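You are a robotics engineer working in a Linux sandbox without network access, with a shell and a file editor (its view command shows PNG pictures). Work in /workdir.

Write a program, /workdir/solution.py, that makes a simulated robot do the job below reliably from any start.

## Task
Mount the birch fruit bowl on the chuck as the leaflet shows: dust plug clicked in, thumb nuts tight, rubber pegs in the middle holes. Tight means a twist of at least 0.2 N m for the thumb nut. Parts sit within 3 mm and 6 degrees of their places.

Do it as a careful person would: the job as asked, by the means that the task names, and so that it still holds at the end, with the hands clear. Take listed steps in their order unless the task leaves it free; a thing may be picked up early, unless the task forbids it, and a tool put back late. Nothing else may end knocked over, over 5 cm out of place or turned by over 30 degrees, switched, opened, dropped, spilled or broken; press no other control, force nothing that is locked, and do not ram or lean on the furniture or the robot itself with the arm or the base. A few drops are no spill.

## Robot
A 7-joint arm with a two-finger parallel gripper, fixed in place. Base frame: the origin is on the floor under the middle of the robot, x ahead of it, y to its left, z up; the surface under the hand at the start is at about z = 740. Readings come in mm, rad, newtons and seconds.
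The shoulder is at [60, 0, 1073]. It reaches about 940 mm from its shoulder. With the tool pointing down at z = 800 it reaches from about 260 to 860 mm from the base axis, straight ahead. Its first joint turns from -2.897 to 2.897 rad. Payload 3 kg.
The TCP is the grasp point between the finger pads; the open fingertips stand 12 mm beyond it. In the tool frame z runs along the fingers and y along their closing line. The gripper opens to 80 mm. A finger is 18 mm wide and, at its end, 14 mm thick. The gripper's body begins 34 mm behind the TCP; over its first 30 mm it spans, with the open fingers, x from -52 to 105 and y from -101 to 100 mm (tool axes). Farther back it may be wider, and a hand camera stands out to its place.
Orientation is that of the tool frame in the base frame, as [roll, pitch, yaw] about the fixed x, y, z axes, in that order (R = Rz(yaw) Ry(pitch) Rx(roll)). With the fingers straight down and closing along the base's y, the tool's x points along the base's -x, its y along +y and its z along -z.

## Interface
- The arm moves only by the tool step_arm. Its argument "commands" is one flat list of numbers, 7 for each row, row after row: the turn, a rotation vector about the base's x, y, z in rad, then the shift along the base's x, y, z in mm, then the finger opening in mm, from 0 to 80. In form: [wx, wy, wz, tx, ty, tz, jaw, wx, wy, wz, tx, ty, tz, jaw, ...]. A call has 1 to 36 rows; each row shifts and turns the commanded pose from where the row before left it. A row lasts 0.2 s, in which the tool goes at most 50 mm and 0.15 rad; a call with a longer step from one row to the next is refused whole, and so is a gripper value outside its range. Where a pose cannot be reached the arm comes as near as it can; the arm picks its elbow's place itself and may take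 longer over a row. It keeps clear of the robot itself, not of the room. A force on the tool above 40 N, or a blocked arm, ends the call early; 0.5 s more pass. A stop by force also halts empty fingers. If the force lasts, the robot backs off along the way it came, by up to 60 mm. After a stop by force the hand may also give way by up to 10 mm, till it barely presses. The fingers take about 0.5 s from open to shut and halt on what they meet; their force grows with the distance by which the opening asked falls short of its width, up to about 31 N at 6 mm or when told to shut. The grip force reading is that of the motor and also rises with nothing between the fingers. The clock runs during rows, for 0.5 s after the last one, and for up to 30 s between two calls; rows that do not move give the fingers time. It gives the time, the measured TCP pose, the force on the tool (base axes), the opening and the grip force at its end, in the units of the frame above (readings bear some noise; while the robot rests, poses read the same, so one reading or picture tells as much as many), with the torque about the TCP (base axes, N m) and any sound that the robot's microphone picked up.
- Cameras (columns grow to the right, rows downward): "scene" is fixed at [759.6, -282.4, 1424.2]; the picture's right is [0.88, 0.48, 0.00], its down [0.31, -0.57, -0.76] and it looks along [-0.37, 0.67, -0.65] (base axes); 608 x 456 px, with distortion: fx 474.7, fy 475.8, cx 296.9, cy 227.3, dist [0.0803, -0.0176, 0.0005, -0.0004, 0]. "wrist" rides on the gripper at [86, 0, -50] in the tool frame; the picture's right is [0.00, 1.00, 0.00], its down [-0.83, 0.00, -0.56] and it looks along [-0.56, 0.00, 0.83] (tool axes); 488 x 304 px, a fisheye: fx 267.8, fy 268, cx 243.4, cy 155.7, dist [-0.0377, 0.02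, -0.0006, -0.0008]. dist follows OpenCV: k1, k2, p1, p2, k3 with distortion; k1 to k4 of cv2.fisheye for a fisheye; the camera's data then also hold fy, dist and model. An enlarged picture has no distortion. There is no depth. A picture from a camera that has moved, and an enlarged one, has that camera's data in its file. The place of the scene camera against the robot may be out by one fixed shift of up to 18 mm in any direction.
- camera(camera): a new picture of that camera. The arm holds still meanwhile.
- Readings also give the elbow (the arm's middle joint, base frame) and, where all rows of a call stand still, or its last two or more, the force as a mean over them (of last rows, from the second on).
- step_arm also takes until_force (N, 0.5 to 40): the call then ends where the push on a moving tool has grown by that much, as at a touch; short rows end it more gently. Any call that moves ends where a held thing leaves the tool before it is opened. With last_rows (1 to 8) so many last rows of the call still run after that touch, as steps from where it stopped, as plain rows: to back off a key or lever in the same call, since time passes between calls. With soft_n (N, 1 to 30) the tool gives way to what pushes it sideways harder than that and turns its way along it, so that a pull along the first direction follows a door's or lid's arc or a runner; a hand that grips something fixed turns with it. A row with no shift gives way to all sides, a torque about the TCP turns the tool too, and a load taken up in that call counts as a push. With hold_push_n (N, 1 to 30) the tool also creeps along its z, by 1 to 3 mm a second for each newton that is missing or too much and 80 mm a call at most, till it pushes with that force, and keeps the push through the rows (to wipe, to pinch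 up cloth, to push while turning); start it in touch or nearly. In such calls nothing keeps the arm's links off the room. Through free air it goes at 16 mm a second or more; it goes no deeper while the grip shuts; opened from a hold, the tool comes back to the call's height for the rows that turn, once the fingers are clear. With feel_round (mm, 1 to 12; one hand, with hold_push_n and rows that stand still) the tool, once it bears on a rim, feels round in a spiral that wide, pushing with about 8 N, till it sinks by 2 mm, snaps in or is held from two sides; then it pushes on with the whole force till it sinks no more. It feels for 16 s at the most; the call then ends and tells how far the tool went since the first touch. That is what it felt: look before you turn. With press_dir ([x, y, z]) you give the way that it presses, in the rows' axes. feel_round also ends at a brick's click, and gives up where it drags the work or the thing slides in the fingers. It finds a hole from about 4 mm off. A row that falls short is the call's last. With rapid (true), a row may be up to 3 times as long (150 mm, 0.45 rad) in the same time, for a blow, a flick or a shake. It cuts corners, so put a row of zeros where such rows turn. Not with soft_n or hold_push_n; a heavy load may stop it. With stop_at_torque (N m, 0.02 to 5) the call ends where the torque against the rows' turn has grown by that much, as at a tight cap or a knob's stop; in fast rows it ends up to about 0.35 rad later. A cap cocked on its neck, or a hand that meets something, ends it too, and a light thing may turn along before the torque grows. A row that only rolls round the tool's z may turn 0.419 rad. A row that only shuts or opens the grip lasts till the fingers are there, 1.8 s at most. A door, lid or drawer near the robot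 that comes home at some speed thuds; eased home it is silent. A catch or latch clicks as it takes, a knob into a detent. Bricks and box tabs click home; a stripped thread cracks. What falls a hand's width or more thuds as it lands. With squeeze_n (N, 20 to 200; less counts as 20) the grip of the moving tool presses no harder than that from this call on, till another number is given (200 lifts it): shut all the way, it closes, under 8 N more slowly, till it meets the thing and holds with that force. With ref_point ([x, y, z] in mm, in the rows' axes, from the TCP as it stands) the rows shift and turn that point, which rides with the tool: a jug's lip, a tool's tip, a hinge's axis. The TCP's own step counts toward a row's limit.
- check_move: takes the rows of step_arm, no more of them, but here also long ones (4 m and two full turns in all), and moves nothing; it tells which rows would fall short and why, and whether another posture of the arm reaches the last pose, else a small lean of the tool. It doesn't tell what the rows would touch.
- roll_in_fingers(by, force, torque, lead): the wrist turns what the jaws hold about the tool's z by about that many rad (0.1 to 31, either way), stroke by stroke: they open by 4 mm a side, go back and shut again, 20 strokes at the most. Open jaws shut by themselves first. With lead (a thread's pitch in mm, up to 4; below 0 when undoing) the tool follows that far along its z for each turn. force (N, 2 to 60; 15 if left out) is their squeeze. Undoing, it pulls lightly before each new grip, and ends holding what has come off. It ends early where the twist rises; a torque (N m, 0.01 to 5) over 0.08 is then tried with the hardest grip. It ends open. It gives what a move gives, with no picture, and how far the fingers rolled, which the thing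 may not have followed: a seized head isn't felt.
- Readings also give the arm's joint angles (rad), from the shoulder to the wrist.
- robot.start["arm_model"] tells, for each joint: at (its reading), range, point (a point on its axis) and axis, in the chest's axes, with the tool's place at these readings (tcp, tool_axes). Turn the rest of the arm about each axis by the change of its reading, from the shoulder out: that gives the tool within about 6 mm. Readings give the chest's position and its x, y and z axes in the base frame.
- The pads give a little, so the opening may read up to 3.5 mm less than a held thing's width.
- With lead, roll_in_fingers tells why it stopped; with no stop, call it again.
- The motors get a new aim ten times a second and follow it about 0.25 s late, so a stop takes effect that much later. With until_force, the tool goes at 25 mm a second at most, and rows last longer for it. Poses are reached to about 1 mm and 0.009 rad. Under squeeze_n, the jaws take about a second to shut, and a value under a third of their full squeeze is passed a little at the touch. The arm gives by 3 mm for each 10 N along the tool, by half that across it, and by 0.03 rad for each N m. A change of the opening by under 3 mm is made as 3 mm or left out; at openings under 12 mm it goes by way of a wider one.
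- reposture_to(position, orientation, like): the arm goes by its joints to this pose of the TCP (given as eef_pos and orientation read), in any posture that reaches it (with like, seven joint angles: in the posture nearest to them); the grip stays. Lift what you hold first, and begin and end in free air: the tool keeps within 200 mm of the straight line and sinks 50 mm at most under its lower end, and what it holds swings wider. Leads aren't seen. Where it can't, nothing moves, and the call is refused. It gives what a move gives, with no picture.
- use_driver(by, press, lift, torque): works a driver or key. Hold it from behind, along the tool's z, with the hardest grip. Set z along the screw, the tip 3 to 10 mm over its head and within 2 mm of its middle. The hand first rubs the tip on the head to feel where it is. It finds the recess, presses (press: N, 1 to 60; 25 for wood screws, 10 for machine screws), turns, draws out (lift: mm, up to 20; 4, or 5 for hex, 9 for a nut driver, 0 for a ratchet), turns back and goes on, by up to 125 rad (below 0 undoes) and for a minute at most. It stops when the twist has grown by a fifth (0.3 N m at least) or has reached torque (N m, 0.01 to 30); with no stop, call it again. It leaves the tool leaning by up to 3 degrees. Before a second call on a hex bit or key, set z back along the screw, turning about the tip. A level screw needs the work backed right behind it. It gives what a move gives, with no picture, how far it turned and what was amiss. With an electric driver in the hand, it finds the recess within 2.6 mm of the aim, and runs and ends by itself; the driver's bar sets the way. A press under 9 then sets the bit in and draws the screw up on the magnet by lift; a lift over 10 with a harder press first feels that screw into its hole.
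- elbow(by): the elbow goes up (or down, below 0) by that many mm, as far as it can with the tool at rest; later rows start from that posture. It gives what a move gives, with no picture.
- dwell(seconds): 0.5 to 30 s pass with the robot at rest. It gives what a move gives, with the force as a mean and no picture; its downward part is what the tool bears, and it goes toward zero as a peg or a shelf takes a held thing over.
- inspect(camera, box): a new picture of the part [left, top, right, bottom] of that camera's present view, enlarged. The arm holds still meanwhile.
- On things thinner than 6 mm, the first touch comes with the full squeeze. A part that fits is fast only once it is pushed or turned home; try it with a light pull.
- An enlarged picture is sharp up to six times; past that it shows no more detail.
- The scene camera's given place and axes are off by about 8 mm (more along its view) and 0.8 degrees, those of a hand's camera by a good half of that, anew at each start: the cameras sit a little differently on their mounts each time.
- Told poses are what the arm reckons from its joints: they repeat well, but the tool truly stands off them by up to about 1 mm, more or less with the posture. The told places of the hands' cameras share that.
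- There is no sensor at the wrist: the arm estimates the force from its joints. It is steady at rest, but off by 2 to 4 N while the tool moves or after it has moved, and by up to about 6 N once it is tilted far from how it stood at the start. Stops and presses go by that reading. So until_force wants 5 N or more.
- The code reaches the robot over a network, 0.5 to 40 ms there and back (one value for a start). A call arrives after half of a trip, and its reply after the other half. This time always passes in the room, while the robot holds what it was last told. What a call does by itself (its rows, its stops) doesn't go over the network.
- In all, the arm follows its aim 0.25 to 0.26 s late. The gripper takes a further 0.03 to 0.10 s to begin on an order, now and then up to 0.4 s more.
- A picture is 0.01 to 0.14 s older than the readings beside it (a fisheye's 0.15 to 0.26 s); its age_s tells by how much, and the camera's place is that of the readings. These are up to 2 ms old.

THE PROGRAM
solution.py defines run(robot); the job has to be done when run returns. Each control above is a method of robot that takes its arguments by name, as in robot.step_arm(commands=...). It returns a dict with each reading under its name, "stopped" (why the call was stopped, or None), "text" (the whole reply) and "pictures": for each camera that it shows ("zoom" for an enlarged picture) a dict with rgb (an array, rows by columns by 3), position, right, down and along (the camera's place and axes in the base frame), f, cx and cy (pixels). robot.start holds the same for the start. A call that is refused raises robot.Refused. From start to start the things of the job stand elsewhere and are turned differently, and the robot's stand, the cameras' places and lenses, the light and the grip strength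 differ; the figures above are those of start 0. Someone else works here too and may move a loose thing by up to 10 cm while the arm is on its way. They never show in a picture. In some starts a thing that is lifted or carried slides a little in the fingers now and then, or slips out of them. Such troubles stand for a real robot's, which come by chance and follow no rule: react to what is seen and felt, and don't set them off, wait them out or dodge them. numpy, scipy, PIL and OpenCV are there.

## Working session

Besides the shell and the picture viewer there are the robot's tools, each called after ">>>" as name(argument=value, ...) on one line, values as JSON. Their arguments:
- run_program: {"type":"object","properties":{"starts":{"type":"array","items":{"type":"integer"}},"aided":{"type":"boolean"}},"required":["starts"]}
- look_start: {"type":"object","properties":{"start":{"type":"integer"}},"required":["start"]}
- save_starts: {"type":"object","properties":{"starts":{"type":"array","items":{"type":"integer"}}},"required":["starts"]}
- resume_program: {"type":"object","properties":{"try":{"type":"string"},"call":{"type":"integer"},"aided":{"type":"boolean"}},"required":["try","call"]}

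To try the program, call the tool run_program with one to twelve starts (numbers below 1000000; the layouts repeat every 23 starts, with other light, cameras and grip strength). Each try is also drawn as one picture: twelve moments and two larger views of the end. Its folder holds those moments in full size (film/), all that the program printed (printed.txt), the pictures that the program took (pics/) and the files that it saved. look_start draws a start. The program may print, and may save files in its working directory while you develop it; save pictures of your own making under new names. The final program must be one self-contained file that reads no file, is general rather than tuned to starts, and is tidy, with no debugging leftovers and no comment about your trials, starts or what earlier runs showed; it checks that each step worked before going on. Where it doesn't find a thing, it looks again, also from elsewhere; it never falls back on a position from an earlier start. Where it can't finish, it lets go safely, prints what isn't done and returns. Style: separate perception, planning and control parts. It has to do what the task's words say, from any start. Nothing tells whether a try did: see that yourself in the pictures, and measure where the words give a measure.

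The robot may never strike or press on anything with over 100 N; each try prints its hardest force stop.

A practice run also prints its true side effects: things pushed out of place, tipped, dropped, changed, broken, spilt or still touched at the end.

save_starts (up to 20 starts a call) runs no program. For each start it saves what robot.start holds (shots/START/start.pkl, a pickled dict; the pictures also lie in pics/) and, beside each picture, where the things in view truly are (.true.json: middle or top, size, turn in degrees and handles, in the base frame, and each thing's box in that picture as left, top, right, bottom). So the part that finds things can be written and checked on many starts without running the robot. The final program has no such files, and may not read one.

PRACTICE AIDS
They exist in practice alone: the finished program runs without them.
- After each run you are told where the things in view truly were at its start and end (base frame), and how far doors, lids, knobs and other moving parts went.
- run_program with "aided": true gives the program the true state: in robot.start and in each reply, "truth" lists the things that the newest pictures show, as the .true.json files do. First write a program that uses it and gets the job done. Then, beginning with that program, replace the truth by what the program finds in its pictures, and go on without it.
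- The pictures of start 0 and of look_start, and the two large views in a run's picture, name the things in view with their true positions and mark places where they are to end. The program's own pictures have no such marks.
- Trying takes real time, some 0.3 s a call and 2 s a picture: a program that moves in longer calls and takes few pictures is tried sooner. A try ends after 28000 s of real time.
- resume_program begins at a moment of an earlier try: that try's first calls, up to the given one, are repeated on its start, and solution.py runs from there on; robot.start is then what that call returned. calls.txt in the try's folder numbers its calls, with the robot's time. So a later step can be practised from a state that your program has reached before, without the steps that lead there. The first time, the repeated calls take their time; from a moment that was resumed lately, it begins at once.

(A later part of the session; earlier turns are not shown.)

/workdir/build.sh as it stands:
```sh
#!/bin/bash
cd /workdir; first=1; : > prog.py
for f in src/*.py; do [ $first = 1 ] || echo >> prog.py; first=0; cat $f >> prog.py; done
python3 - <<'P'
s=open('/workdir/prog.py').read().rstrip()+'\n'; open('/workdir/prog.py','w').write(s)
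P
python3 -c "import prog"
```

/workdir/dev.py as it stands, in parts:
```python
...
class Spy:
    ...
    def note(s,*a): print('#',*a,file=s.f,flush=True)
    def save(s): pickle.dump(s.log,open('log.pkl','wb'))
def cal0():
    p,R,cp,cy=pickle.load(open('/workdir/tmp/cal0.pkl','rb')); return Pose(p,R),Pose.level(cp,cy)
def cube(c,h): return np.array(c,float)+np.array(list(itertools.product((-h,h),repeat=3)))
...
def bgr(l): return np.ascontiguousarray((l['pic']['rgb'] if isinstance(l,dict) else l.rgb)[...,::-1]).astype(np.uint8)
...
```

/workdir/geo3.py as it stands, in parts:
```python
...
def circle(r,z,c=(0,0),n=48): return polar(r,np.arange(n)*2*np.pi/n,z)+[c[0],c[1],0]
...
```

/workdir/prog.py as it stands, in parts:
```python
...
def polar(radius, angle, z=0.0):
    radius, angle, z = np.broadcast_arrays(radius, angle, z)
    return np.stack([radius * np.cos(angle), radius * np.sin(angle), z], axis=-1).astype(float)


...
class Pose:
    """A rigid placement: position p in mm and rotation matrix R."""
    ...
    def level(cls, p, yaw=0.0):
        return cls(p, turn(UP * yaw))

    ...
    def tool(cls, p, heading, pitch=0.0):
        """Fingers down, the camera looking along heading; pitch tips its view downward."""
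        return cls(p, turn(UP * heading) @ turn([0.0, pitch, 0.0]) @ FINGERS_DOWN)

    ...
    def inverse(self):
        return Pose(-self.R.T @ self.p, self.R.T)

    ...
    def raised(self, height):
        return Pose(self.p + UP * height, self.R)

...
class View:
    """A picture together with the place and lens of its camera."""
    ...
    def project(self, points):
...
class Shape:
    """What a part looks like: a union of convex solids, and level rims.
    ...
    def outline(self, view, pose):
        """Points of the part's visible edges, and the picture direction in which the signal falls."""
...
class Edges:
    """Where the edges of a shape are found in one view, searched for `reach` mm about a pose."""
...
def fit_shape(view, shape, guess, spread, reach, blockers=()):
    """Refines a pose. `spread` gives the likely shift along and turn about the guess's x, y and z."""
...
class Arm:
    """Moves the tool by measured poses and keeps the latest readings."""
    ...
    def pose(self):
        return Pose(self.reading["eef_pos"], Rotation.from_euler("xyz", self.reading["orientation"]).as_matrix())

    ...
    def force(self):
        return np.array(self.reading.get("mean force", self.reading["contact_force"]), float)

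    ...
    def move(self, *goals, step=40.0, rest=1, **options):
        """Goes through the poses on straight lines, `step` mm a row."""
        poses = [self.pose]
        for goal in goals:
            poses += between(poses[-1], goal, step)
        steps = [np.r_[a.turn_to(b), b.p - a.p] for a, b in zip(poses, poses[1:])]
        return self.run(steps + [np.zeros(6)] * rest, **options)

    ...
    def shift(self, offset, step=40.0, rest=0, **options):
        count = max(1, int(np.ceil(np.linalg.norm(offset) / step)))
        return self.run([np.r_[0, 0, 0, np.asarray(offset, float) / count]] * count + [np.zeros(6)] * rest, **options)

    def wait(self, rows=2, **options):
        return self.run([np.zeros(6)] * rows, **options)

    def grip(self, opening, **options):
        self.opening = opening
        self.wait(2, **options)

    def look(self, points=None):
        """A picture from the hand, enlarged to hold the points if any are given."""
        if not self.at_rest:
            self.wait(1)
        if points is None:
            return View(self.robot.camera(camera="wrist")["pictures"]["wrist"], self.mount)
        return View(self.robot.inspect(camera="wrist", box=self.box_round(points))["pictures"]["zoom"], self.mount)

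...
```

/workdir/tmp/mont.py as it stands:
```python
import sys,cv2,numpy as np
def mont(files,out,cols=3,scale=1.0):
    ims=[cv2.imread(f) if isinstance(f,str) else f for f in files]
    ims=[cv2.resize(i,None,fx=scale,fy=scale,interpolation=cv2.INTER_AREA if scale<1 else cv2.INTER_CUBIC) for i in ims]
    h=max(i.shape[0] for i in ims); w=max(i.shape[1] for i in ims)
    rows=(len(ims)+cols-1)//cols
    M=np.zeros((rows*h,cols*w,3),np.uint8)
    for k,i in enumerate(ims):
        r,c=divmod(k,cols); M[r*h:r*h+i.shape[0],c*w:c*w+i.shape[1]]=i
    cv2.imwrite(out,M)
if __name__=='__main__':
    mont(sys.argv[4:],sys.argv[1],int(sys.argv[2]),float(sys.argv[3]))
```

>>> run_program(starts=[0])

```text
start 0: the program ran to its end; ended at 85 s after 45 calls; force stops 0; side effects: none; picture: runs/006_start0/film.png
truly, at the start (base frame, mm): jaw plate middle [215.0, 478.0, 750.0], turned 142.0 degrees; jaw plate middle [372.0, 646.0, 750.0], turned 118.0 degrees; jaw plate middle [245.0, 802.0, 750.0], turned -105.0 degrees; jaw plate middle [80.0, 637.0, 750.0], turned -83.0 degrees; rubber peg middle [643.0, 127.0, 761.0], turned -45.0 degrees; rubber peg middle [676.0, 95.0, 761.0], turned -45.0 degrees; rubber peg middle [679.0, 163.0, 761.0], turned -45.0 degrees; rubber peg middle [711.0, 130.0, 761.0], turned -45.0 degrees; rubber peg middle [714.0, 198.0, 761.0], turned -45.0 degrees; rubber peg middle [747.0, 165.0, 761.0], turned -45.0 degrees; rubber peg middle [750.0, 233.0, 761.0], turned -45.0 degrees; rubber peg middle [782.0, 201.0, 761.0], turned -45.0 degrees; birch fruit bowl middle [607.0, 319.0, 772.0], turned -24.0 degrees; dust plug middle [306.0, 394.0, 753.0], turned -93.0 degrees; thumb nut middle [368.0, 302.0,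 752.0], turned -28.0 degrees; thumb nut middle [405.0, 209.0, 752.0], turned -158.0 degrees
truly, at the end (base frame, mm): jaw plate middle [215.0, 478.0, 750.0], turned 142.0 degrees; jaw plate middle [372.0, 646.0, 750.0], turned 118.0 degrees; jaw plate middle [245.0, 802.0, 750.0], turned -105.0 degrees; jaw plate middle [80.0, 637.0, 750.0], turned -83.0 degrees; rubber peg middle [643.0, 127.0, 761.0], turned -45.0 degrees; rubber peg middle [676.0, 95.0, 761.0], turned -45.0 degrees; rubber peg middle [679.0, 163.0, 761.0], turned -45.0 degrees; rubber peg middle [711.0, 130.0, 761.0], turned -45.0 degrees; rubber peg middle [714.0, 198.0, 761.0], turned -45.0 degrees; rubber peg middle [747.0, 165.0, 761.0], turned -45.0 degrees; rubber peg middle [750.0, 233.0, 761.0], turned -45.0 degrees; rubber peg middle [782.0, 201.0, 761.0], turned -45.0 degrees; birch fruit bowl middle [607.0, 319.0, 772.0], turned -24.0 degrees; dust plug middle [306.0, 394.0, 753.0], turned -93.0 degrees; thumb nut middle [368.0, 302.0, 752.0], turned -28.0 degrees; thumb nut middle [405.0, 209.0, 752.0], turned -158.0 degrees
```

```bash
cd /workdir; R=$(ls -d runs/* | tail -1); grep -n -i 'stop' $R/trace.txt | cut -c1-250; tail -19 $R/trace.txt | cut -c1-130; python3 - $R <<'E'
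from dev import *
L=pickle.load(open(sys.argv[1]+'/log.pkl','rb'))
mont([bgr(l) for l in L],'tmp/a.png',4,.75)
E
```

```text
28 step_arm 15r d=[146.7, 50.8, -68.0] j=80  -> t 66.2 [423.6, 452.5, 891.5] [3.14, -0.004, -2.355] F [-2.2, -0.8, 2.4] T [0.01, -
# goal [423.33 452.52 892.  ]
29 step_arm 2r d=[-0.3, 0.0, 0.5] j=80  -> t 67.1 [423.5, 452.6, 891.7] [3.14, -0.004, -2.356] F [-2.2, -0.8, 2.5] T [0.01, -0.33,
30 step_arm 2r d=[-0.2, -0.1, 0.3] j=80  -> t 68.0 [423.4, 452.5, 891.8] [3.141, 0.005, -2.356] F [-2.5, -0.9, 1.9] T [0.06, -0.3,
31 step_arm 2r d=[-0.1, 0.0, 0.2] j=80  -> t 68.9 [422.6, 452.3, 892.4] [3.141, 0.005, -2.356] F [-2.5, -0.9, 1.4] T [0.06, -0.22,
32 step_arm 2r d=[0.7, 0.2, -0.4] j=80  -> t 69.8 [423.8, 453.0, 892.4] [3.14, -0.004, -2.356] F [-2.9, -0.7, 0.9] T [0.04, -0.28,
33 step_arm 2r d=[0.2, 0.0, 0.0] j=80  -> t 70.7 [423.7, 453.0, 892.4] [3.14, -0.004, -2.356] F [-2.9, -0.7, 0.9] T [0.04, -0.28, 
34 step_arm 2r d=[0.2, 0.0, 0.0] j=80  -> t 71.6 [423.7, 453.0, 892.4] [3.14, -0.004, -2.356] F [-2.9, -0.6, 1.0] T [0.03, -0.28, 
35 step_arm 2r d=[0.2, 0.0, 0.0] j=80  -> t 72.5 [423.7, 453.0, 892.4] [3.14, -0.004, -2.356] F [-3.0, -0.6, 0.8] T [0.04, -0.28, 
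36 step_arm 2r d=[-0.2, 0.0, 0.0] j=80  -> t 73.4 [423.7, 453.0, 892.4] [3.14, -0.004, -2.356] F [-3.0, -0.6, 0.9] T [0.04, -0.28,
37 step_arm 2r d=[-0.2, 0.0, 0.0] j=80  -> t 74.3 [423.7, 453.0, 892.4] [3.14, -0.004, -2.356] F [-3.0, -0.5, 0.9] T [0.03, -0.28,
38 step_arm 2r d=[-0.2, 0.0, 0.0] j=80  -> t 75.2 [423.7, 453.0, 892.4] [3.14, -0.004, -2.356] F [-3.0, -0.6, 0.9] T [0.03, -0.28,
39 step_arm 2r d=[0.0, 0.5, 0.0] j=80  -> t 76.2 [423.7, 453.0, 892.4] [3.14, -0.004, -2.356] F [-3.0, -0.5, 0.9] T [0.02, -0.29, 
40 step_arm 2r d=[0.0, -0.5, 0.0] j=80  -> t 77.0 [423.7, 453.0, 892.4] [3.14, -0.004, -2.356] F [-3.0, -0.6, 0.9] T [0.03, -0.29,
41 step_arm 2r d=[0.0, 0.0, -10.0] j=80  -> t 78.0 [423.5, 452.2, 881.8] [3.14, -0.003, -2.355] F [-1.2, -1.2, 2.0] T [0.11, -0.11
42 step_arm 2r d=[0.0, 0.0, -10.0] j=80  -> t 78.9 [423.6, 452.5, 871.9] [3.14, -0.003, -2.356] F [-1.9, -1.0, 2.3] T [0.14, -0.28
43 step_arm 2r d=[0.0, 0.0, 10.0] j=80  -> t 79.8 [423.6, 452.5, 882.3] [3.14, -0.003, -2.356] F [-1.7, -1.2, 1.2] T [0.19, -0.21,
44 step_arm 10r d=[0.0, 0.0, 0.0] j=80  -> t 82.3 [423.6, 452.6, 882.2] [3.14, -0.003, -2.356] F [-1.7, -1.2, 1.3] T [0.18, -0.21,
45 step_arm 10r d=[0.0, 0.0, 0.0] j=80  -> t 84.8 [423.6, 452.6, 882.2] [3.14, -0.003, -2.356] F [-1.7, -1.1, 1.3] T [0.18, -0.21,
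```

View /workdir/tmp/a.png

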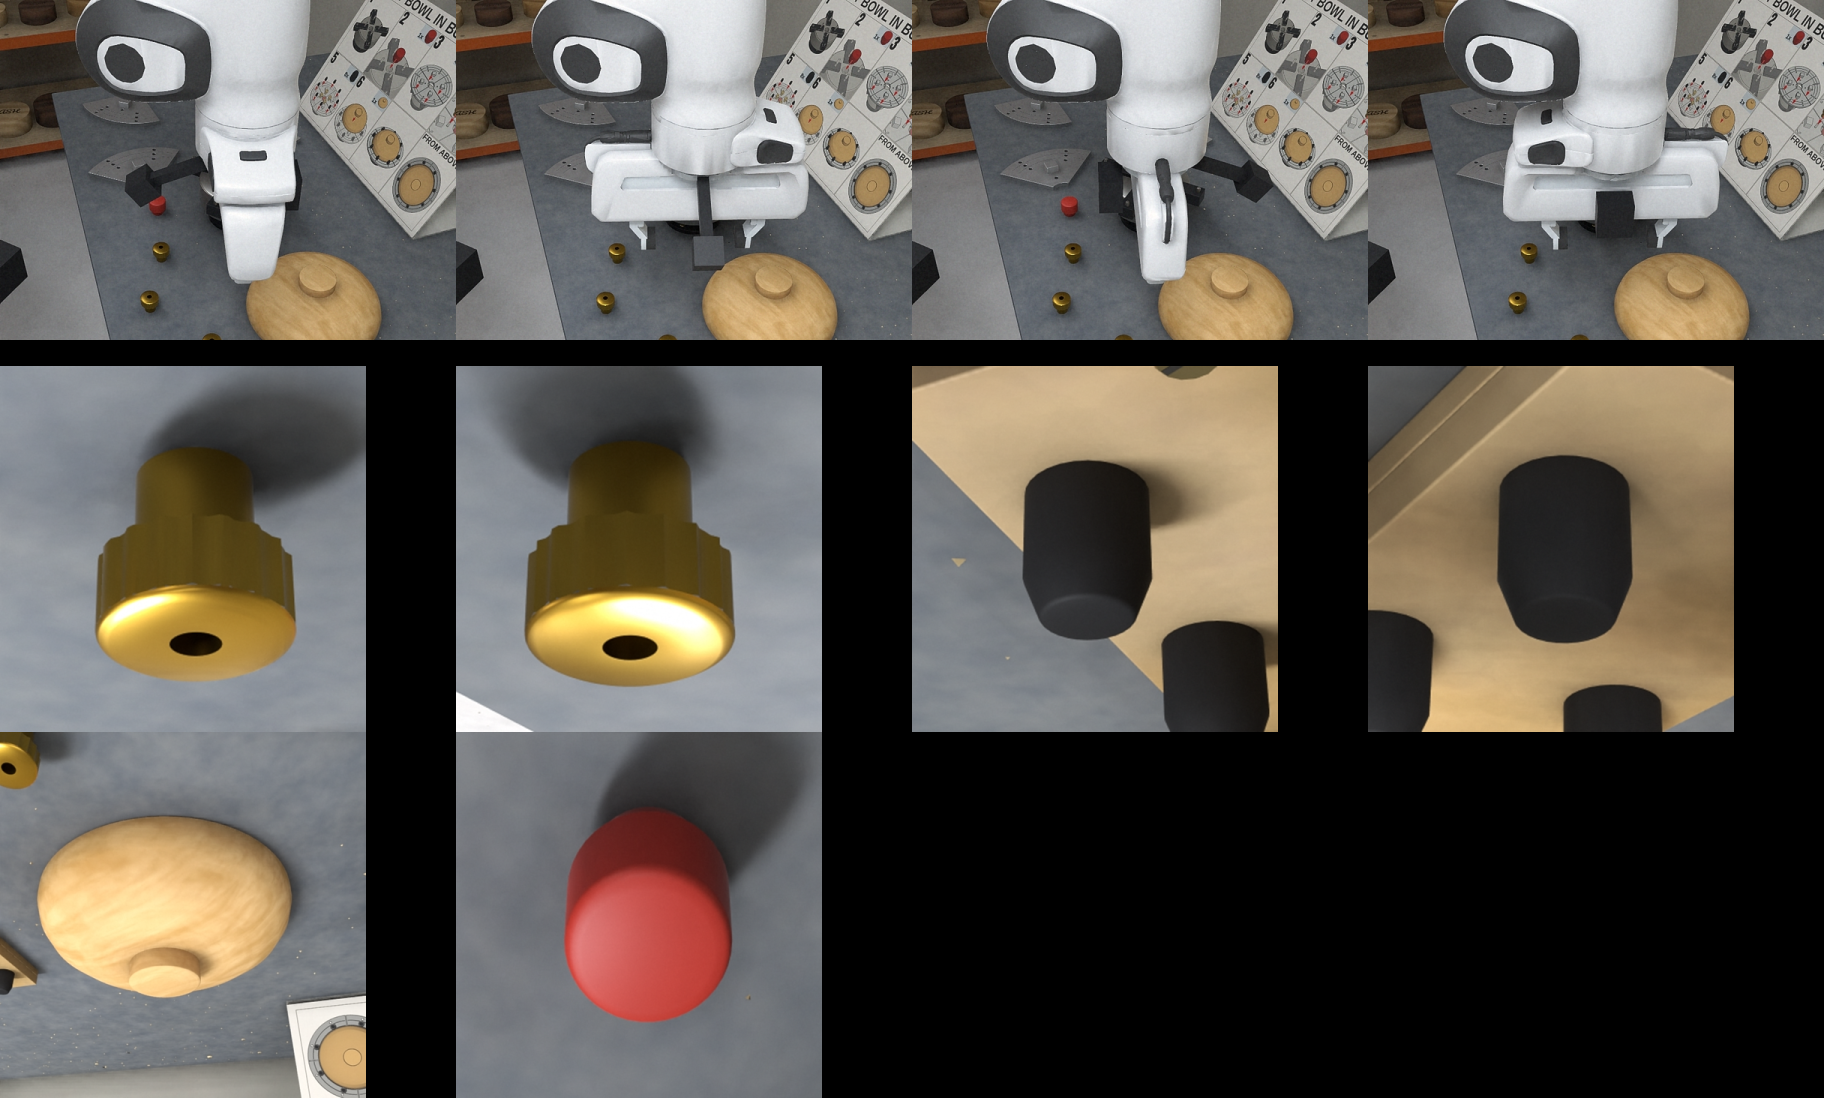

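```bash
cd /workdir; sed -n 26,28p runs/006_start0/trace.txt | cut -c1-200; cat > geo4.py <<'E'
from dev import *
from scipy.optimize import least_squares
mount,C=cal0()
L=[l for r in('004','006') for l in pickle.load(open(f'runs/{r}_start0/log.pkl','rb'))]
def lathe(prof,n=72): return np.concatenate([polar(r,np.arange(n)*2*np.pi/n,z) for r,z in prof])
cases={
'plug':((1,-1,0),[(306,394,740)],lambda d:[[(d[0],0),(d[0],d[1])],[(d[2]-d[5],d[1]),(d[2],d[1]+d[5]),(d[2],d[3]-d[4]),(d[2]-.3*d[4],d[3]-.3*d[4]),(d[2]-d[4],d[3])]],[10,8,14,27,2,.5]),
'nut':((.7,.3,-1),[(368,302,740)]*2+[(405,209,740)]*2,lambda d:[[(d[0],0),(d[0],d[1])],[(d[2],d[1]),(d[2],d[3]),(d[2]-.7,d[3]+d[4]*.5),(d[2]-2,d[3]+d[4]),(4,25)]],[8,13,13,22.5,1.5]),
'peg':((-.5,-.5,0),[(643,127,754)]*2+[(676,95,754)]*2,lambda d:[[(d[0],d[4]),(d[0],d[1]),(d[2],d[3]-.6),(d[2]-.6,d[3])]],[8.5,14.5,6.3,20,0]),
'bowl':((.7,.3,-1),[(607,319,740)],lambda d:[[(d[0],0)]+[(r,z) for r,z in zip(d[1:8],(4,10,17,25,33,40,46))]+[(25,d[8])],[(d[9],45),(d[9],d[10])]],[94,93.5,91,86,78,67,54,38,50,25,65]),
}
ims=[]
for name,(sig,Ps,prof,d0) in cases.items():
    V=[View(l['pic'],mount) for l in L if l['tag']==name]
    Ps=Ps*len(V) if len(Ps)==1 else Ps; keys=list(dict.fromkeys(Ps)); d=np.array(d0,float); off=np.zeros((len(keys),3))
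    for reach in (3,2,1,1):
        S=Shape(sig,[lathe(p) for p in prof(d)],spacing=.7 if name!='bowl' else 2)
        E=[Edges(v,S,Pose(P+off[keys.index(P)]),reach*(2 if name=='bowl' else 1)) for v,P in zip(V,Ps)]
        def res(x):
            sol=[lathe(p) for p in prof(x[:len(d)])]; o=np.c_[x[len(d):].reshape(-1,2),np.zeros(len(keys))]; out=[]
            for e,P in zip(E,Ps):
                H=[cv2.convexHull(e.view.project(s+P+o[keys.index(P)]).astype(np.float32)) for s in sol]
                out.append(np.array([max(cv2.pointPolygonTest(h,(float(u[0]),float(u[1])),True) for h in H) for u in e.pixels])*e.scale)
            return np.concatenate(out+[(x[:len(d)]-d0)*.1])
        s=least_squares(res,np.r_[d,off[:,:2].ravel()+1e-2],loss='soft_l1',f_scale=.1,diff_step=None,jac=lambda x:np.array([(res(x+.02*e)-res(x-.02*e))/.04 for e in np.eye(len(x))]).T,max_nfev=8)
        d=s.x[:len(d)]; off[:,:2]=s.x[len(d):].reshape(-1,2)
    print(name,d,off[:,:2].ravel(),np.median(abs(s.fun)))
    S=Shape(sig,[lathe(p) for p in prof(d)],spacing=.7 if name!='bowl' else 2)
    for v,P in list(zip(V,Ps))[1:3]:
        im=bgr(v); pose=Pose(P+off[keys.index(P)]); pts,_=S.outline(v,pose)
        for u in v.project(pose(pts)): cv2.circle(im,tuple(np.round(u).astype(int)),1,(0,255,0),-1)
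        ims.append(im)
mont(ims,'tmp/a.png',4,.8)
E
python3 geo4.py
```

```text
26 inspect {'camera': 'wrist', 'box': [216, 0, 276, 61]}
27 step_arm 2r d=[0.0, 0.0, 8.3] j=80  -> t 62.7 [276.6, 401.7, 960.0] [-3.129, 0.442, 2.71] F [-1.5, -1.1, 0.0] T [0.12, -0.38, -0.02] w 80.2 0.0 q7 2.066 
28 step_arm 15r d=[146.7, 50.8, -68.0] j=80  -> t 66.2 [423.6, 452.5, 891.5] [3.14, -0.004, -2.355] F [-2.2, -0.8, 2.4] T [0.01, -0.33, -0.07] w 80.2 0.1 q7 -0.171 
plug [ 9.52  8.84 14.08 26.01  0.77  1.34] [-0.56  0.52] 0.18991102479057037
nut [ 7.73 14.78 12.74 24.95  1.07] [-0.81  0.59 -0.63  0.81] 0.1620628362269777
peg [ 8.53 14.82  6.47 20.95  1.74] [-0.38  0.53 -0.91  0.44] 0.05238113205816411
bowl [93.57 94.93 91.   92.79 78.   67.   54.   38.   50.   35.   59.28] [-0.57  0.02] 0.3506802313569827
```

View /workdir/tmp/a.png

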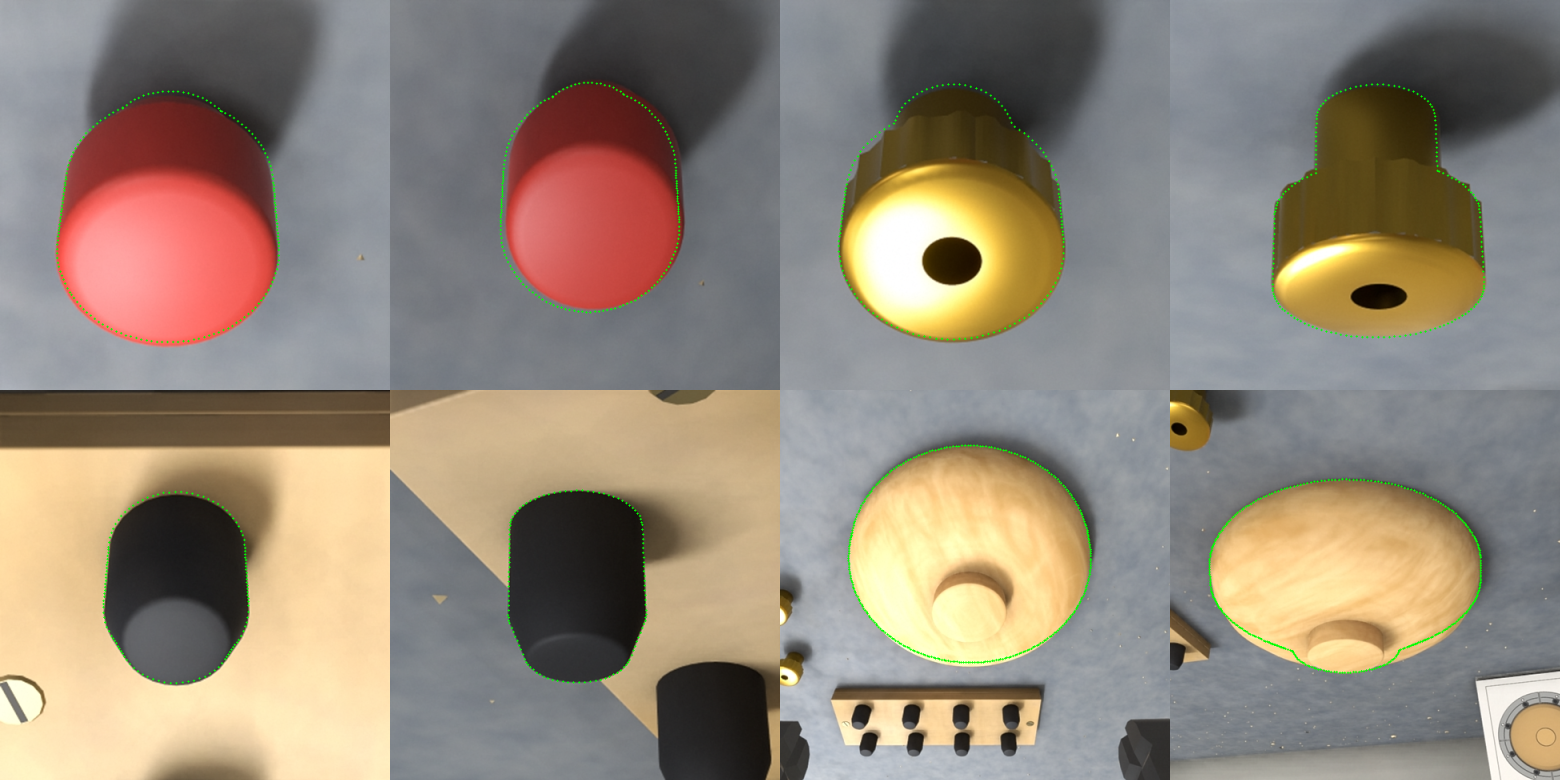

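```bash
cd /workdir; grep -n "fell\|short\|limit" runs/006_start0/trace.txt | cut -c150-500; python3 - <<'E'
s=open('geo4.py').read()
s=s.replace("keys=list(dict.fromkeys(Ps));","Ps=[(P[0]-.6+1e-6*i,P[1]+.5,P[2]) for i,P in enumerate(Ps)]; keys=Ps;")
s=s.replace("o=np.c_[x[len(d):].reshape(-1,2),np.zeros(len(keys))]","o=x[len(d):].reshape(-1,3)").replace("off[:,:2].ravel()+1e-2","off.ravel()+1e-2").replace("off[:,:2]=s.x[len(d):].reshape(-1,2)","off=s.x[len(d):].reshape(-1,3)").replace("off[:,:2].ravel()","off.ravel()")
s=s.replace("[(x[:len(d)]-d0)*.1]","[(x[:len(d)]-d0)*.1,x[len(d):]*.3]")
s=s.replace("[94,93.5,91,86,78,67,54,38,50,25,65]","[94,94,93,91,86,78,67,53,55,25,65]").replace("(3,2,1,1)","(3,3,2,1,1)")
s=s.replace("(643,127,754)","(643,127,755)").replace("(676,95,754)","(676,95,755)").replace("[8.5,14.5,6.3,20,0]","[8.5,13.5,6.4,19,0]").replace("(d[0],d[4]),(d[0],d[1]),(d[2],d[3]-.6)","(d[0],0),(d[0],d[1]),(d[2],d[3]-.6)")
s=s.replace("(d[2]-2,d[3]+d[4]),(4,25)]],[8,13,13,22.5,1.5]","(d[2]-2,d[3]+d[4])]],[8,14,13,23.5,1.5]")
open('geo4.py','w').write(s)
E
python3 geo4.py
```

```text
0.2 0.0 q7 2.07 ['out of reach, approached as far as the arm can: row 9 (row 9: joint 3, 7 at its end (1 is at the shoulder); short by 23.0 mm and 0.087 rad)']
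, -0.38, 0.11] w 80.2 0.1 q7 2.073 ['out of reach, approached as far as the arm can: row 1 (row 1: joint 3, 7 at its end (1 is at the shoulder); short by 9.0 mm and 0.017 rad)']
plug [ 9.95  8.36 14.11 25.55  1.16  0.86] [ 0.2   0.16  0.36  0.37 -0.56  0.78  0.45  0.74 -0.1 ] 0.020259618055447758
nut [ 8.03 14.1  12.81 24.13  1.3 ] [-0.05  0.54 -0.19  0.42 -0.45  0.22 -0.09  0.44  0.56  0.11 -0.29  0.54] 0.035537239594031905
peg [ 8.56 13.07  6.47 19.25  0.  ] [ 0.4   0.3  -0.01  0.76 -0.44  0.17  0.06  0.08  0.47 -0.29  0.01  0.69] 0.017989634221622208
bowl [94.9  94.99 94.09 92.02 87.11 80.24 69.14 53.   55.   25.03 63.44] [ 0.15 -0.06  0.28  0.36 -1.02  0.86  1.36  0.33 -0.  ] 0.10147308195171642
```

View /workdir/tmp/a.png

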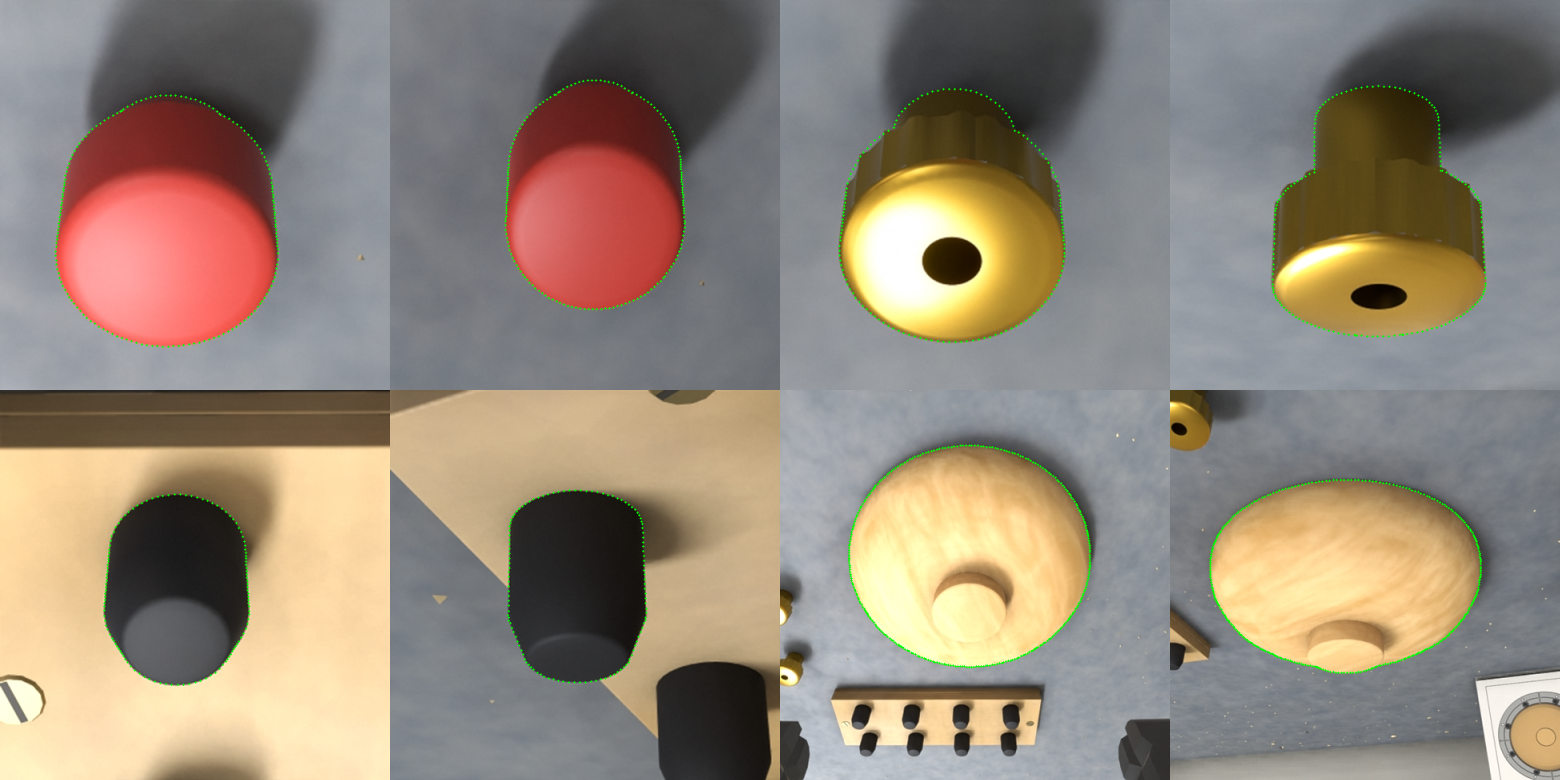

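```bash
cd /workdir
cat > src/40_parts.py <<'E'
# ============================================================================
# Perception: the parts of the kit (mm; z = 0 where a part rests)
# ============================================================================

def ring(radius, z, centre=(0.0, 0.0), count=48):
    return polar(radius, np.arange(count) * 2 * np.pi / count, z) + [centre[0], centre[1], 0.0]


def lathe(*profile, count=48):
    return np.concatenate([ring(radius, z, count=count) for radius, z in profile])


def box(xs, ys, zs):
    return np.array(list(itertools.product(xs, ys, zs)), float)


def sector(inner, outer, z, inset=1.0):
    def arc(radius, count):
        half = np.pi / 4 - np.arcsin(inset / radius)
        return polar(radius, np.linspace(-half, half, count), z)
    return np.vstack([arc(outer, 40), arc(inner, 10)[::-1]])


BRIGHT, DARK = (0.33, 0.34, 0.33), (-0.5, -0.4, -0.1)
RED, YELLOW = (1.0, -0.7, -0.3), (0.7, 0.3, -1.0)

JAW_HEIGHT = 82.0           # top of the jaws over the table; the chuck's z = 0
BORE_TOP = -4.0
STUD_RADIUS, STUD_TOP = 38.0, 23.0
PLATE_TOP, PLATE_RADIUS = 8.0, 126.6
LUG = np.array([64.8, 0.0, 21.0])
PEG_RING = 103.9
QUARTERS = np.arange(4) * np.pi / 2
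PLATE_HOLES = np.vstack([[STUD_RADIUS, 0, 0], [81.3, 0, 0],
                         *(polar([88.8, PEG_RING, 118.0], side * np.pi / 8) for side in (-1, 1))])

CHUCK = Shape(DARK, [Pose.level((0, 0, 0), a)(box((20.15, 88.15), (-11.95, 11.95), (BORE_TOP, 0))) for a in QUARTERS],
              span=(-0.01, 1.0), spacing=1.5)
PLUG = Shape(RED, [lathe((10.0, 0), (10.0, 8.4)), lathe((13.25, 8.4), (14.1, 9.2), (14.1, 24.4), (13.75, 25.2), (12.95, 25.6))],
             spacing=0.7)
NUT = Shape(YELLOW, [lathe((8.0, 0), (8.0, 14.1)), lathe((12.8, 14.1), (12.8, 24.1), (12.1, 24.8), (10.8, 25.4))],
            spacing=0.7)
PEG = Shape(DARK, [lathe((8.55, 0), (8.55, 13.1), (6.45, 18.65), (5.85, 19.25))], spacing=0.5)
BOWL = Shape(YELLOW, [lathe((94.7, 0), (94.8, 4), (93.9, 10), (91.8, 17), (86.9, 25), (80, 33), (69, 40), (53, 46), count=96),
                      lathe((25, 45), (25, 64))], spacing=2.5)
PLATE = Shape(BRIGHT, rims=[(ring(3.1, PLATE_TOP, hole, 24), -1) for hole in PLATE_HOLES]
              + [(sector(21.0, PLATE_RADIUS, PLATE_TOP), 1)], spacing=1.0)
LUG_SOLID = box((55.4, 74.2), (-10.5, 10.5), (PLATE_TOP, LUG[2]))

E
./build.sh
cat > solution.py <<'E'
import sys; sys.path.insert(0,'/workdir')
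from dev import *
rad=np.radians
def run(robot):
    s=Spy(robot); a=Arm(s); a.mount,C=cal0()
    try:
        s.tag='plug'; P=Pose((306,394,740)); h=rad(45); a.opening=50
        a.move(Pose.tool(P([0,0,85]),h))
        v=a.look(cube(P([0,0,13]),25)); f=fit_shape(v,PLUG,P,[5,5,0,0,0,0],4); s.note(f.pose.p,f.support); P=f.pose
        a.move(Pose.tool(P([0,0,45]),h),rest=0); a.move(Pose.tool(P([0,0,26]),h),step=10,until_force=8)
        a.grip(0); G=a.pose.inverse()@P; s.note('G',G.p)
        a.move(a.pose.raised(130)); s.tag='held plug'; a.look(); a.look(cube(a.pose([0,0,13]),22))
        g=Pose.tool(C([0,0,60]),h); a.move(g.raised(20),g); s.tag='over bore'; a.look(); 
        g=Pose.tool(C([0,0,BORE_TOP+26+3]),h); a.move(g,step=10)
        a.shift((0,0,-14),step=1.5,until_force=6)
        for k in range(8):
            a.shift((0,0,-1.5),rest=2)
            if 'click' in a.reading['text'] or a.force[2]>30: break
        a.wait(3); a.look(); a.grip(40); a.move(a.pose.raised(80)); a.look(cube(C([0,0,5]),30))
        s.tag='plate'; P=Pose.level((269.25,433.43,740),rad(141.44)); h=P.yaw; a.opening=45
        a.move(Pose.tool(P(LUG)+[0,0,160],h),Pose.tool(P(LUG)+[0,0,90],h))
        v=a.look(P(sector(21,127,8))); f=fit_shape(v,PLATE,P,[5,5,0,0,0,.1],3,[P(LUG_SOLID)]); s.note(f.pose.p,f.pose.yaw,f.support); P=f.pose; h=P.yaw
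        a.move(Pose.tool(P(LUG)+[0,0,20],h),rest=0); a.move(Pose.tool(P(LUG)+[0,0,.5],h),step=10,until_force=8)
        a.grip(0); G=a.pose.inverse()@P; s.note('G',G.p)
        a.move(a.pose.raised(30)); a.move(a.pose.raised(120)); s.tag='held plate'; a.look(); a.look(a.pose(box((-50,50),(-60,60),(13,))))
        T=C@Pose.level((0,0,0),np.pi/2); g=T@G.inverse()
        a.move(g.raised(70),g.raised(45)); s.tag='over stud'; a.look();  a.look(a.pose(box((-50,80),(-60,60),(13,50))))
        a.move(g.raised(27),step=10); a.shift((0,0,-32),step=1.5,until_force=6); a.wait(3); s.note('goal',g.p)
        a.shift((0,0,-2),rest=3); a.look()
        a.grip(40); a.move(a.pose.raised(100)); a.look()
    finally: s.save()
E
```

```text
(no output)
```

>>> run_program(starts=[0])

```text
start 0: the program ran to its end; ended at 48 s after 45 calls; force stops 0; side effects: none; picture: runs/007_start0/film.png
truly, at the start (base frame, mm): jaw plate middle [215.0, 478.0, 750.0], turned 142.0 degrees; jaw plate middle [372.0, 646.0, 750.0], turned 118.0 degrees; jaw plate middle [245.0, 802.0, 750.0], turned -105.0 degrees; jaw plate middle [80.0, 637.0, 750.0], turned -83.0 degrees; rubber peg middle [643.0, 127.0, 761.0], turned -45.0 degrees; rubber peg middle [676.0, 95.0, 761.0], turned -45.0 degrees; rubber peg middle [679.0, 163.0, 761.0], turned -45.0 degrees; rubber peg middle [711.0, 130.0, 761.0], turned -45.0 degrees; rubber peg middle [714.0, 198.0, 761.0], turned -45.0 degrees; rubber peg middle [747.0, 165.0, 761.0], turned -45.0 degrees; rubber peg middle [750.0, 233.0, 761.0], turned -45.0 degrees; rubber peg middle [782.0, 201.0, 761.0], turned -45.0 degrees; birch fruit bowl middle [607.0, 319.0, 772.0], turned -24.0 degrees; dust plug middle [306.0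, 394.0, 753.0], turned -93.0 degrees; thumb nut middle [368.0, 302.0, 752.0], turned -28.0 degrees; thumb nut middle [405.0, 209.0, 752.0], turned -158.0 degrees
truly, at the end (base frame, mm): jaw plate middle [311.0, 498.0, 750.0], turned 144.0 degrees; jaw plate middle [372.0, 646.0, 750.0], turned 118.0 degrees; jaw plate middle [245.0, 802.0, 750.0], turned -105.0 degrees; jaw plate middle [80.0, 637.0, 750.0], turned -83.0 degrees; rubber peg middle [643.0, 127.0, 761.0], turned -45.0 degrees; rubber peg middle [676.0, 95.0, 761.0], turned -45.0 degrees; rubber peg middle [679.0, 163.0, 761.0], turned -45.0 degrees; rubber peg middle [711.0, 130.0, 761.0], turned -45.0 degrees; rubber peg middle [714.0, 198.0, 761.0], turned -45.0 degrees; rubber peg middle [747.0, 165.0, 761.0], turned -45.0 degrees; rubber peg middle [750.0, 233.0, 761.0], turned -45.0 degrees; rubber peg middle [782.0, 201.0, 761.0], turned -45.0 degrees; birch fruit bowl middle [607.0, 319.0, 772.0], turned -24.0 degrees; dust plug middle [424.0, 453.0, 822.0], turned -93.0 degrees; thumb nut middle [368.0, 302.0, 752.0], turned -28.0 degrees; thumb nut middle [405.0, 209.0, 752.0], turned -158.0 degrees
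```

```bash
cd /workdir; cat > tr.sh <<'E'
#!/bin/bash
# usage: tr.sh [run] ; compact trace
R=${1:-$(ls -d runs/* | tail -1)}
grep -v ' inspect \| camera ' $R/trace.txt | sed -e 's/step_arm //; s/the force on the tool changed by as much as was asked[^"]*/FORCE/; s/, /,/g; s/ q7 [-0-9.]*//' | cut -c1-${W:-230}
E
chmod +x tr.sh; ./tr.sh;  R=$(ls -d runs/* | tail -1); python3 - $R <<'E'
from dev import *
L=pickle.load(open(sys.argv[1]+'/log.pkl','rb'))
mont([bgr(l) for l in L[1:]],'tmp/a.png',4,.9)
E
```

```text
1 9r d=[-122.9,91.4,-264.1] j=50  -> t 2.3 [305.1,393.9,824.9] [3.138,-0.004,-2.356] F [-1.4,-1.5,-0.4] T [0.18,-0.3,0.02] w 50.2 0.0 
# [306.37 394.88 740.  ] 1.0
3 1r d=[1.3,1.0,-39.9] j=50  -> t 3.1 [307.6,395.5,785.4] [3.141,0.005,-2.356] F [-1.8,-1.5,0.7] T [0.16,-0.35,0.1] w 50.2 0.1 
4 3r d=[-1.2,-0.6,-19.4] j=50 {'until_force': 8} -> t 4.5 [306.2,394.3,765.8] [-3.135,0.002,-2.357] F [-1.0,-2.1,0.2] T [0.11,-0.18,0.06] w 50.2 0.1 
5 2r d=[0.0,0.0,0.0] j=0  -> t 5.7 [306.2,394.3,765.8] [-3.135,0.002,-2.357] F [-1.0,-2.2,0.3] T [0.12,-0.19,0.06] w 26.6 31.1 ['mean force: [-1.01,-2.15,0.23]']
# G [-0.48  0.46 25.8 ]
6 5r d=[0.0,0.0,130.0] j=0  -> t 7.2 [305.5,394.0,895.9] [-3.138,-0.002,-2.356] F [-0.8,-0.4,1.6] T [0.05,-0.11,0.05] w 26.6 30.9 
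9 6r d=[117.8,58.5,-13.9] j=0  -> t 8.9 [424.2,452.6,881.7] [-3.138,-0.001,-2.358] F [-1.3,-0.3,1.4] T [0.09,-0.23,0.05] w 26.6 31.0 
11 5r d=[-0.9,-0.1,-34.7] j=0  -> t 10.4 [423.1,452.6,846.1] [3.136,0.0,-2.356] F [-0.9,-0.7,0.1] T [0.16,-0.19,0.18] w 26.6 30.7 
12 10r d=[0.0,0.0,-14.0] j=0 {'until_force': 6} -> t 12.7 [424.5,452.6,838.5] [3.138,0.004,-2.356] F [0.8,1.1,1.3] T [0.12,-0.27,0.04] w 26.6 31.4 ["stopped in row 9: FORCE"]
13 3r d=[0.0,0.0,-1.5] j=0  -> t 13.8 [424.4,452.7,838.6] [3.138,0.002,-2.358] F [1.1,-0.9,3.3] T [0.08,-0.26,0.04] w 26.6 31.4 ['mean force: [1.04,-0.85,3.29]']
14 3r d=[0.0,0.0,-1.5] j=0  -> t 14.9 [424.5,452.7,838.3] [3.14,0.002,-2.358] F [0.2,-2.0,7.2] T [0.05,-0.23,0.06] w 26.6 31.1 ['mean force: [0.21,-2.08,7.03]']
15 3r d=[0.0,0.0,-1.5] j=0  -> t 16.0 [424.4,452.5,837.9] [3.14,0.002,-2.358] F [-0.2,-2.7,8.7] T [0.03,-0.18,0.06] w 26.6 30.6 ['mean force: [-0.27,-2.7,8.68]']
16 3r d=[0.0,0.0,-1.5] j=0  -> t 17.1 [424.4,452.4,837.0] [3.14,0.003,-2.358] F [-0.2,-3.0,10.0] T [0.02,-0.15,0.07] w 26.6 31.3 ['mean force: [-0.16,-2.98,10.03]']
17 3r d=[0.0,0.0,-1.5] j=0  -> t 18.2 [424.4,452.4,836.5] [3.14,0.003,-2.358] F [-0.6,-3.9,12.7] T [-0.01,-0.09,0.1] w 26.6 30.7 ['mean force: [-0.76,-3.86,12.81]']
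18 3r d=[0.0,0.0,-1.5] j=0  -> t 19.3 [424.3,452.6,836.4] [3.14,0.003,-2.358] F [-1.4,-4.6,14.9] T [-0.03,-0.1,0.12] w 26.6 30.8 ['mean force: [-1.27,-4.6,14.86]']
19 3r d=[0.0,0.0,-1.5] j=0  -> t 20.4 [424.3,452.6,835.9] [3.14,0.003,-2.358] F [-1.8,-5.2,17.1] T [-0.08,-0.08,0.11] w 26.6 31.3 ['mean force: [-1.78,-5.29,17.05]']
20 3r d=[0.0,0.0,-1.5] j=0  -> t 21.5 [424.4,452.6,833.9] [-3.141,0.002,-2.358] F [-1.7,-4.7,17.3] T [-0.14,-0.12,0.09] w 26.6 31.3 ['mean force: [-1.74,-4.84,17.28]']
21 3r d=[0.0,0.0,0.0] j=0  -> t 22.6 [424.4,452.6,833.9] [-3.141,0.002,-2.358] F [-1.8,-4.8,17.3] T [-0.17,-0.15,0.07] w 26.6 30.1 ['mean force: [-1.77,-4.76,17.36]']
23 2r d=[0.0,0.0,0.0] j=40  -> t 24.2 [424.3,452.5,834.0] [-3.141,0.0,-2.358] F [-1.2,-0.2,1.4] T [0.03,-0.14,0.1] w 39.5 0.1 ['mean force: [-1.18,-0.14,1.96]']
24 3r d=[0.0,0.0,80.0] j=40  -> t 25.3 [422.9,452.5,906.7] [-3.141,0.002,-2.358] F [-2.0,-1.1,0.9] T [0.08,-0.36,-0.07] w 39.5 0.0 
26 16r d=[-204.3,21.3,-55.7] j=45  -> t 29.0 [218.7,473.4,851.1] [3.14,0.002,-0.669] F [-0.8,0.0,1.9] T [-0.07,-0.16,-0.02] w 44.8 0.0 
# [268.9  432.85 740.  ] 2.4627089624006415 0.9256055363321799
28 2r d=[-0.2,0.1,-70.1] j=45  -> t 30.1 [218.8,473.1,780.7] [3.138,0.0,-0.679] F [-1.8,-0.4,1.6] T [0.05,-0.26,-0.09] w 44.8 0.0 
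29 3r d=[-0.3,0.4,-19.2] j=45 {'until_force': 8} -> t 31.5 [218.6,474.2,762.0] [3.138,0.0,-0.679] F [-2.2,-0.3,2.2] T [-0.03,-0.31,0.05] w 44.8 0.0 
30 2r d=[0.0,0.0,0.0] j=0  -> t 32.6 [218.7,474.0,762.0] [-3.14,-0.002,-0.679] F [-2.0,-0.1,2.2] T [-0.03,-0.2,-0.06] w 0.0 23.4 ['mean force: [-1.98,-0.27,2.12]']
# G [64.87  0.54 22.13]
31 2r d=[0.0,0.0,30.0] j=0  -> t 33.5 [218.0,474.3,791.6] [-3.14,-0.002,-0.679] F [-1.4,-0.6,1.0] T [0.04,-0.15,-0.06] w 0.0 23.6 
32 4r d=[0.0,0.0,120.0] j=0  -> t 34.8 [218.2,473.7,911.7] [-3.14,-0.002,-0.679] F [-2.1,-1.2,0.8] T [0.05,-0.27,-0.14] w 0.0 23.8 
35 9r d=[206.1,43.7,-22.7] j=0  -> t 37.2 [424.1,517.2,888.9] [-3.14,-0.002,-1.577] F [-1.7,-0.1,2.2] T [-0.04,-0.2,0.01] w 0.0 23.0 
38 3r d=[0.2,0.2,-17.9] j=0  -> t 38.3 [424.6,517.6,871.3] [-3.14,-0.002,-1.577] F [-1.6,-0.9,2.7] T [0.11,-0.24,0.0] w 0.0 23.6 
39 22r d=[0.0,0.0,-32.0] j=0 {'until_force': 6} -> t 43.2 [424.2,517.6,837.8] [-3.14,-0.002,-1.577] F [-0.5,-1.1,3.1] T [0.15,-0.11,0.05] w 0.0 22.7 
40 3r d=[0.0,0.0,0.0] j=0  -> t 44.3 [424.3,517.6,838.0] [-3.14,-0.002,-1.577] F [-0.5,-1.1,3.1] T [0.15,-0.11,0.05] w 0.0 23.0 ['mean force: [-0.49,-1.06,3.08]']
# goal [424.35 517.42 844.  ]
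41 4r d=[0.0,0.0,-2.0] j=0  -> t 45.6 [424.6,517.4,835.9] [-3.14,-0.002,-1.577] F [-0.7,-1.0,2.9] T [0.17,-0.14,0.07] w 0.0 23.4 ['mean force: [-0.67,-1.01,2.87]']
43 2r d=[0.0,0.0,0.0] j=40  -> t 46.7 [424.6,517.4,835.9] [-3.14,-0.002,-1.577] F [-0.8,-1.0,2.8] T [0.16,-0.14,0.07] w 39.9 0.1 ['mean force: [-0.69,-1.04,2.87]']
44 4r d=[0.0,0.0,100.0] j=40  -> t 48.0 [424.7,517.4,935.9] [-3.14,-0.002,-1.577] F [-2.0,-0.1,0.4] T [0.01,-0.28,-0.06] w 39.9 0.0 
```

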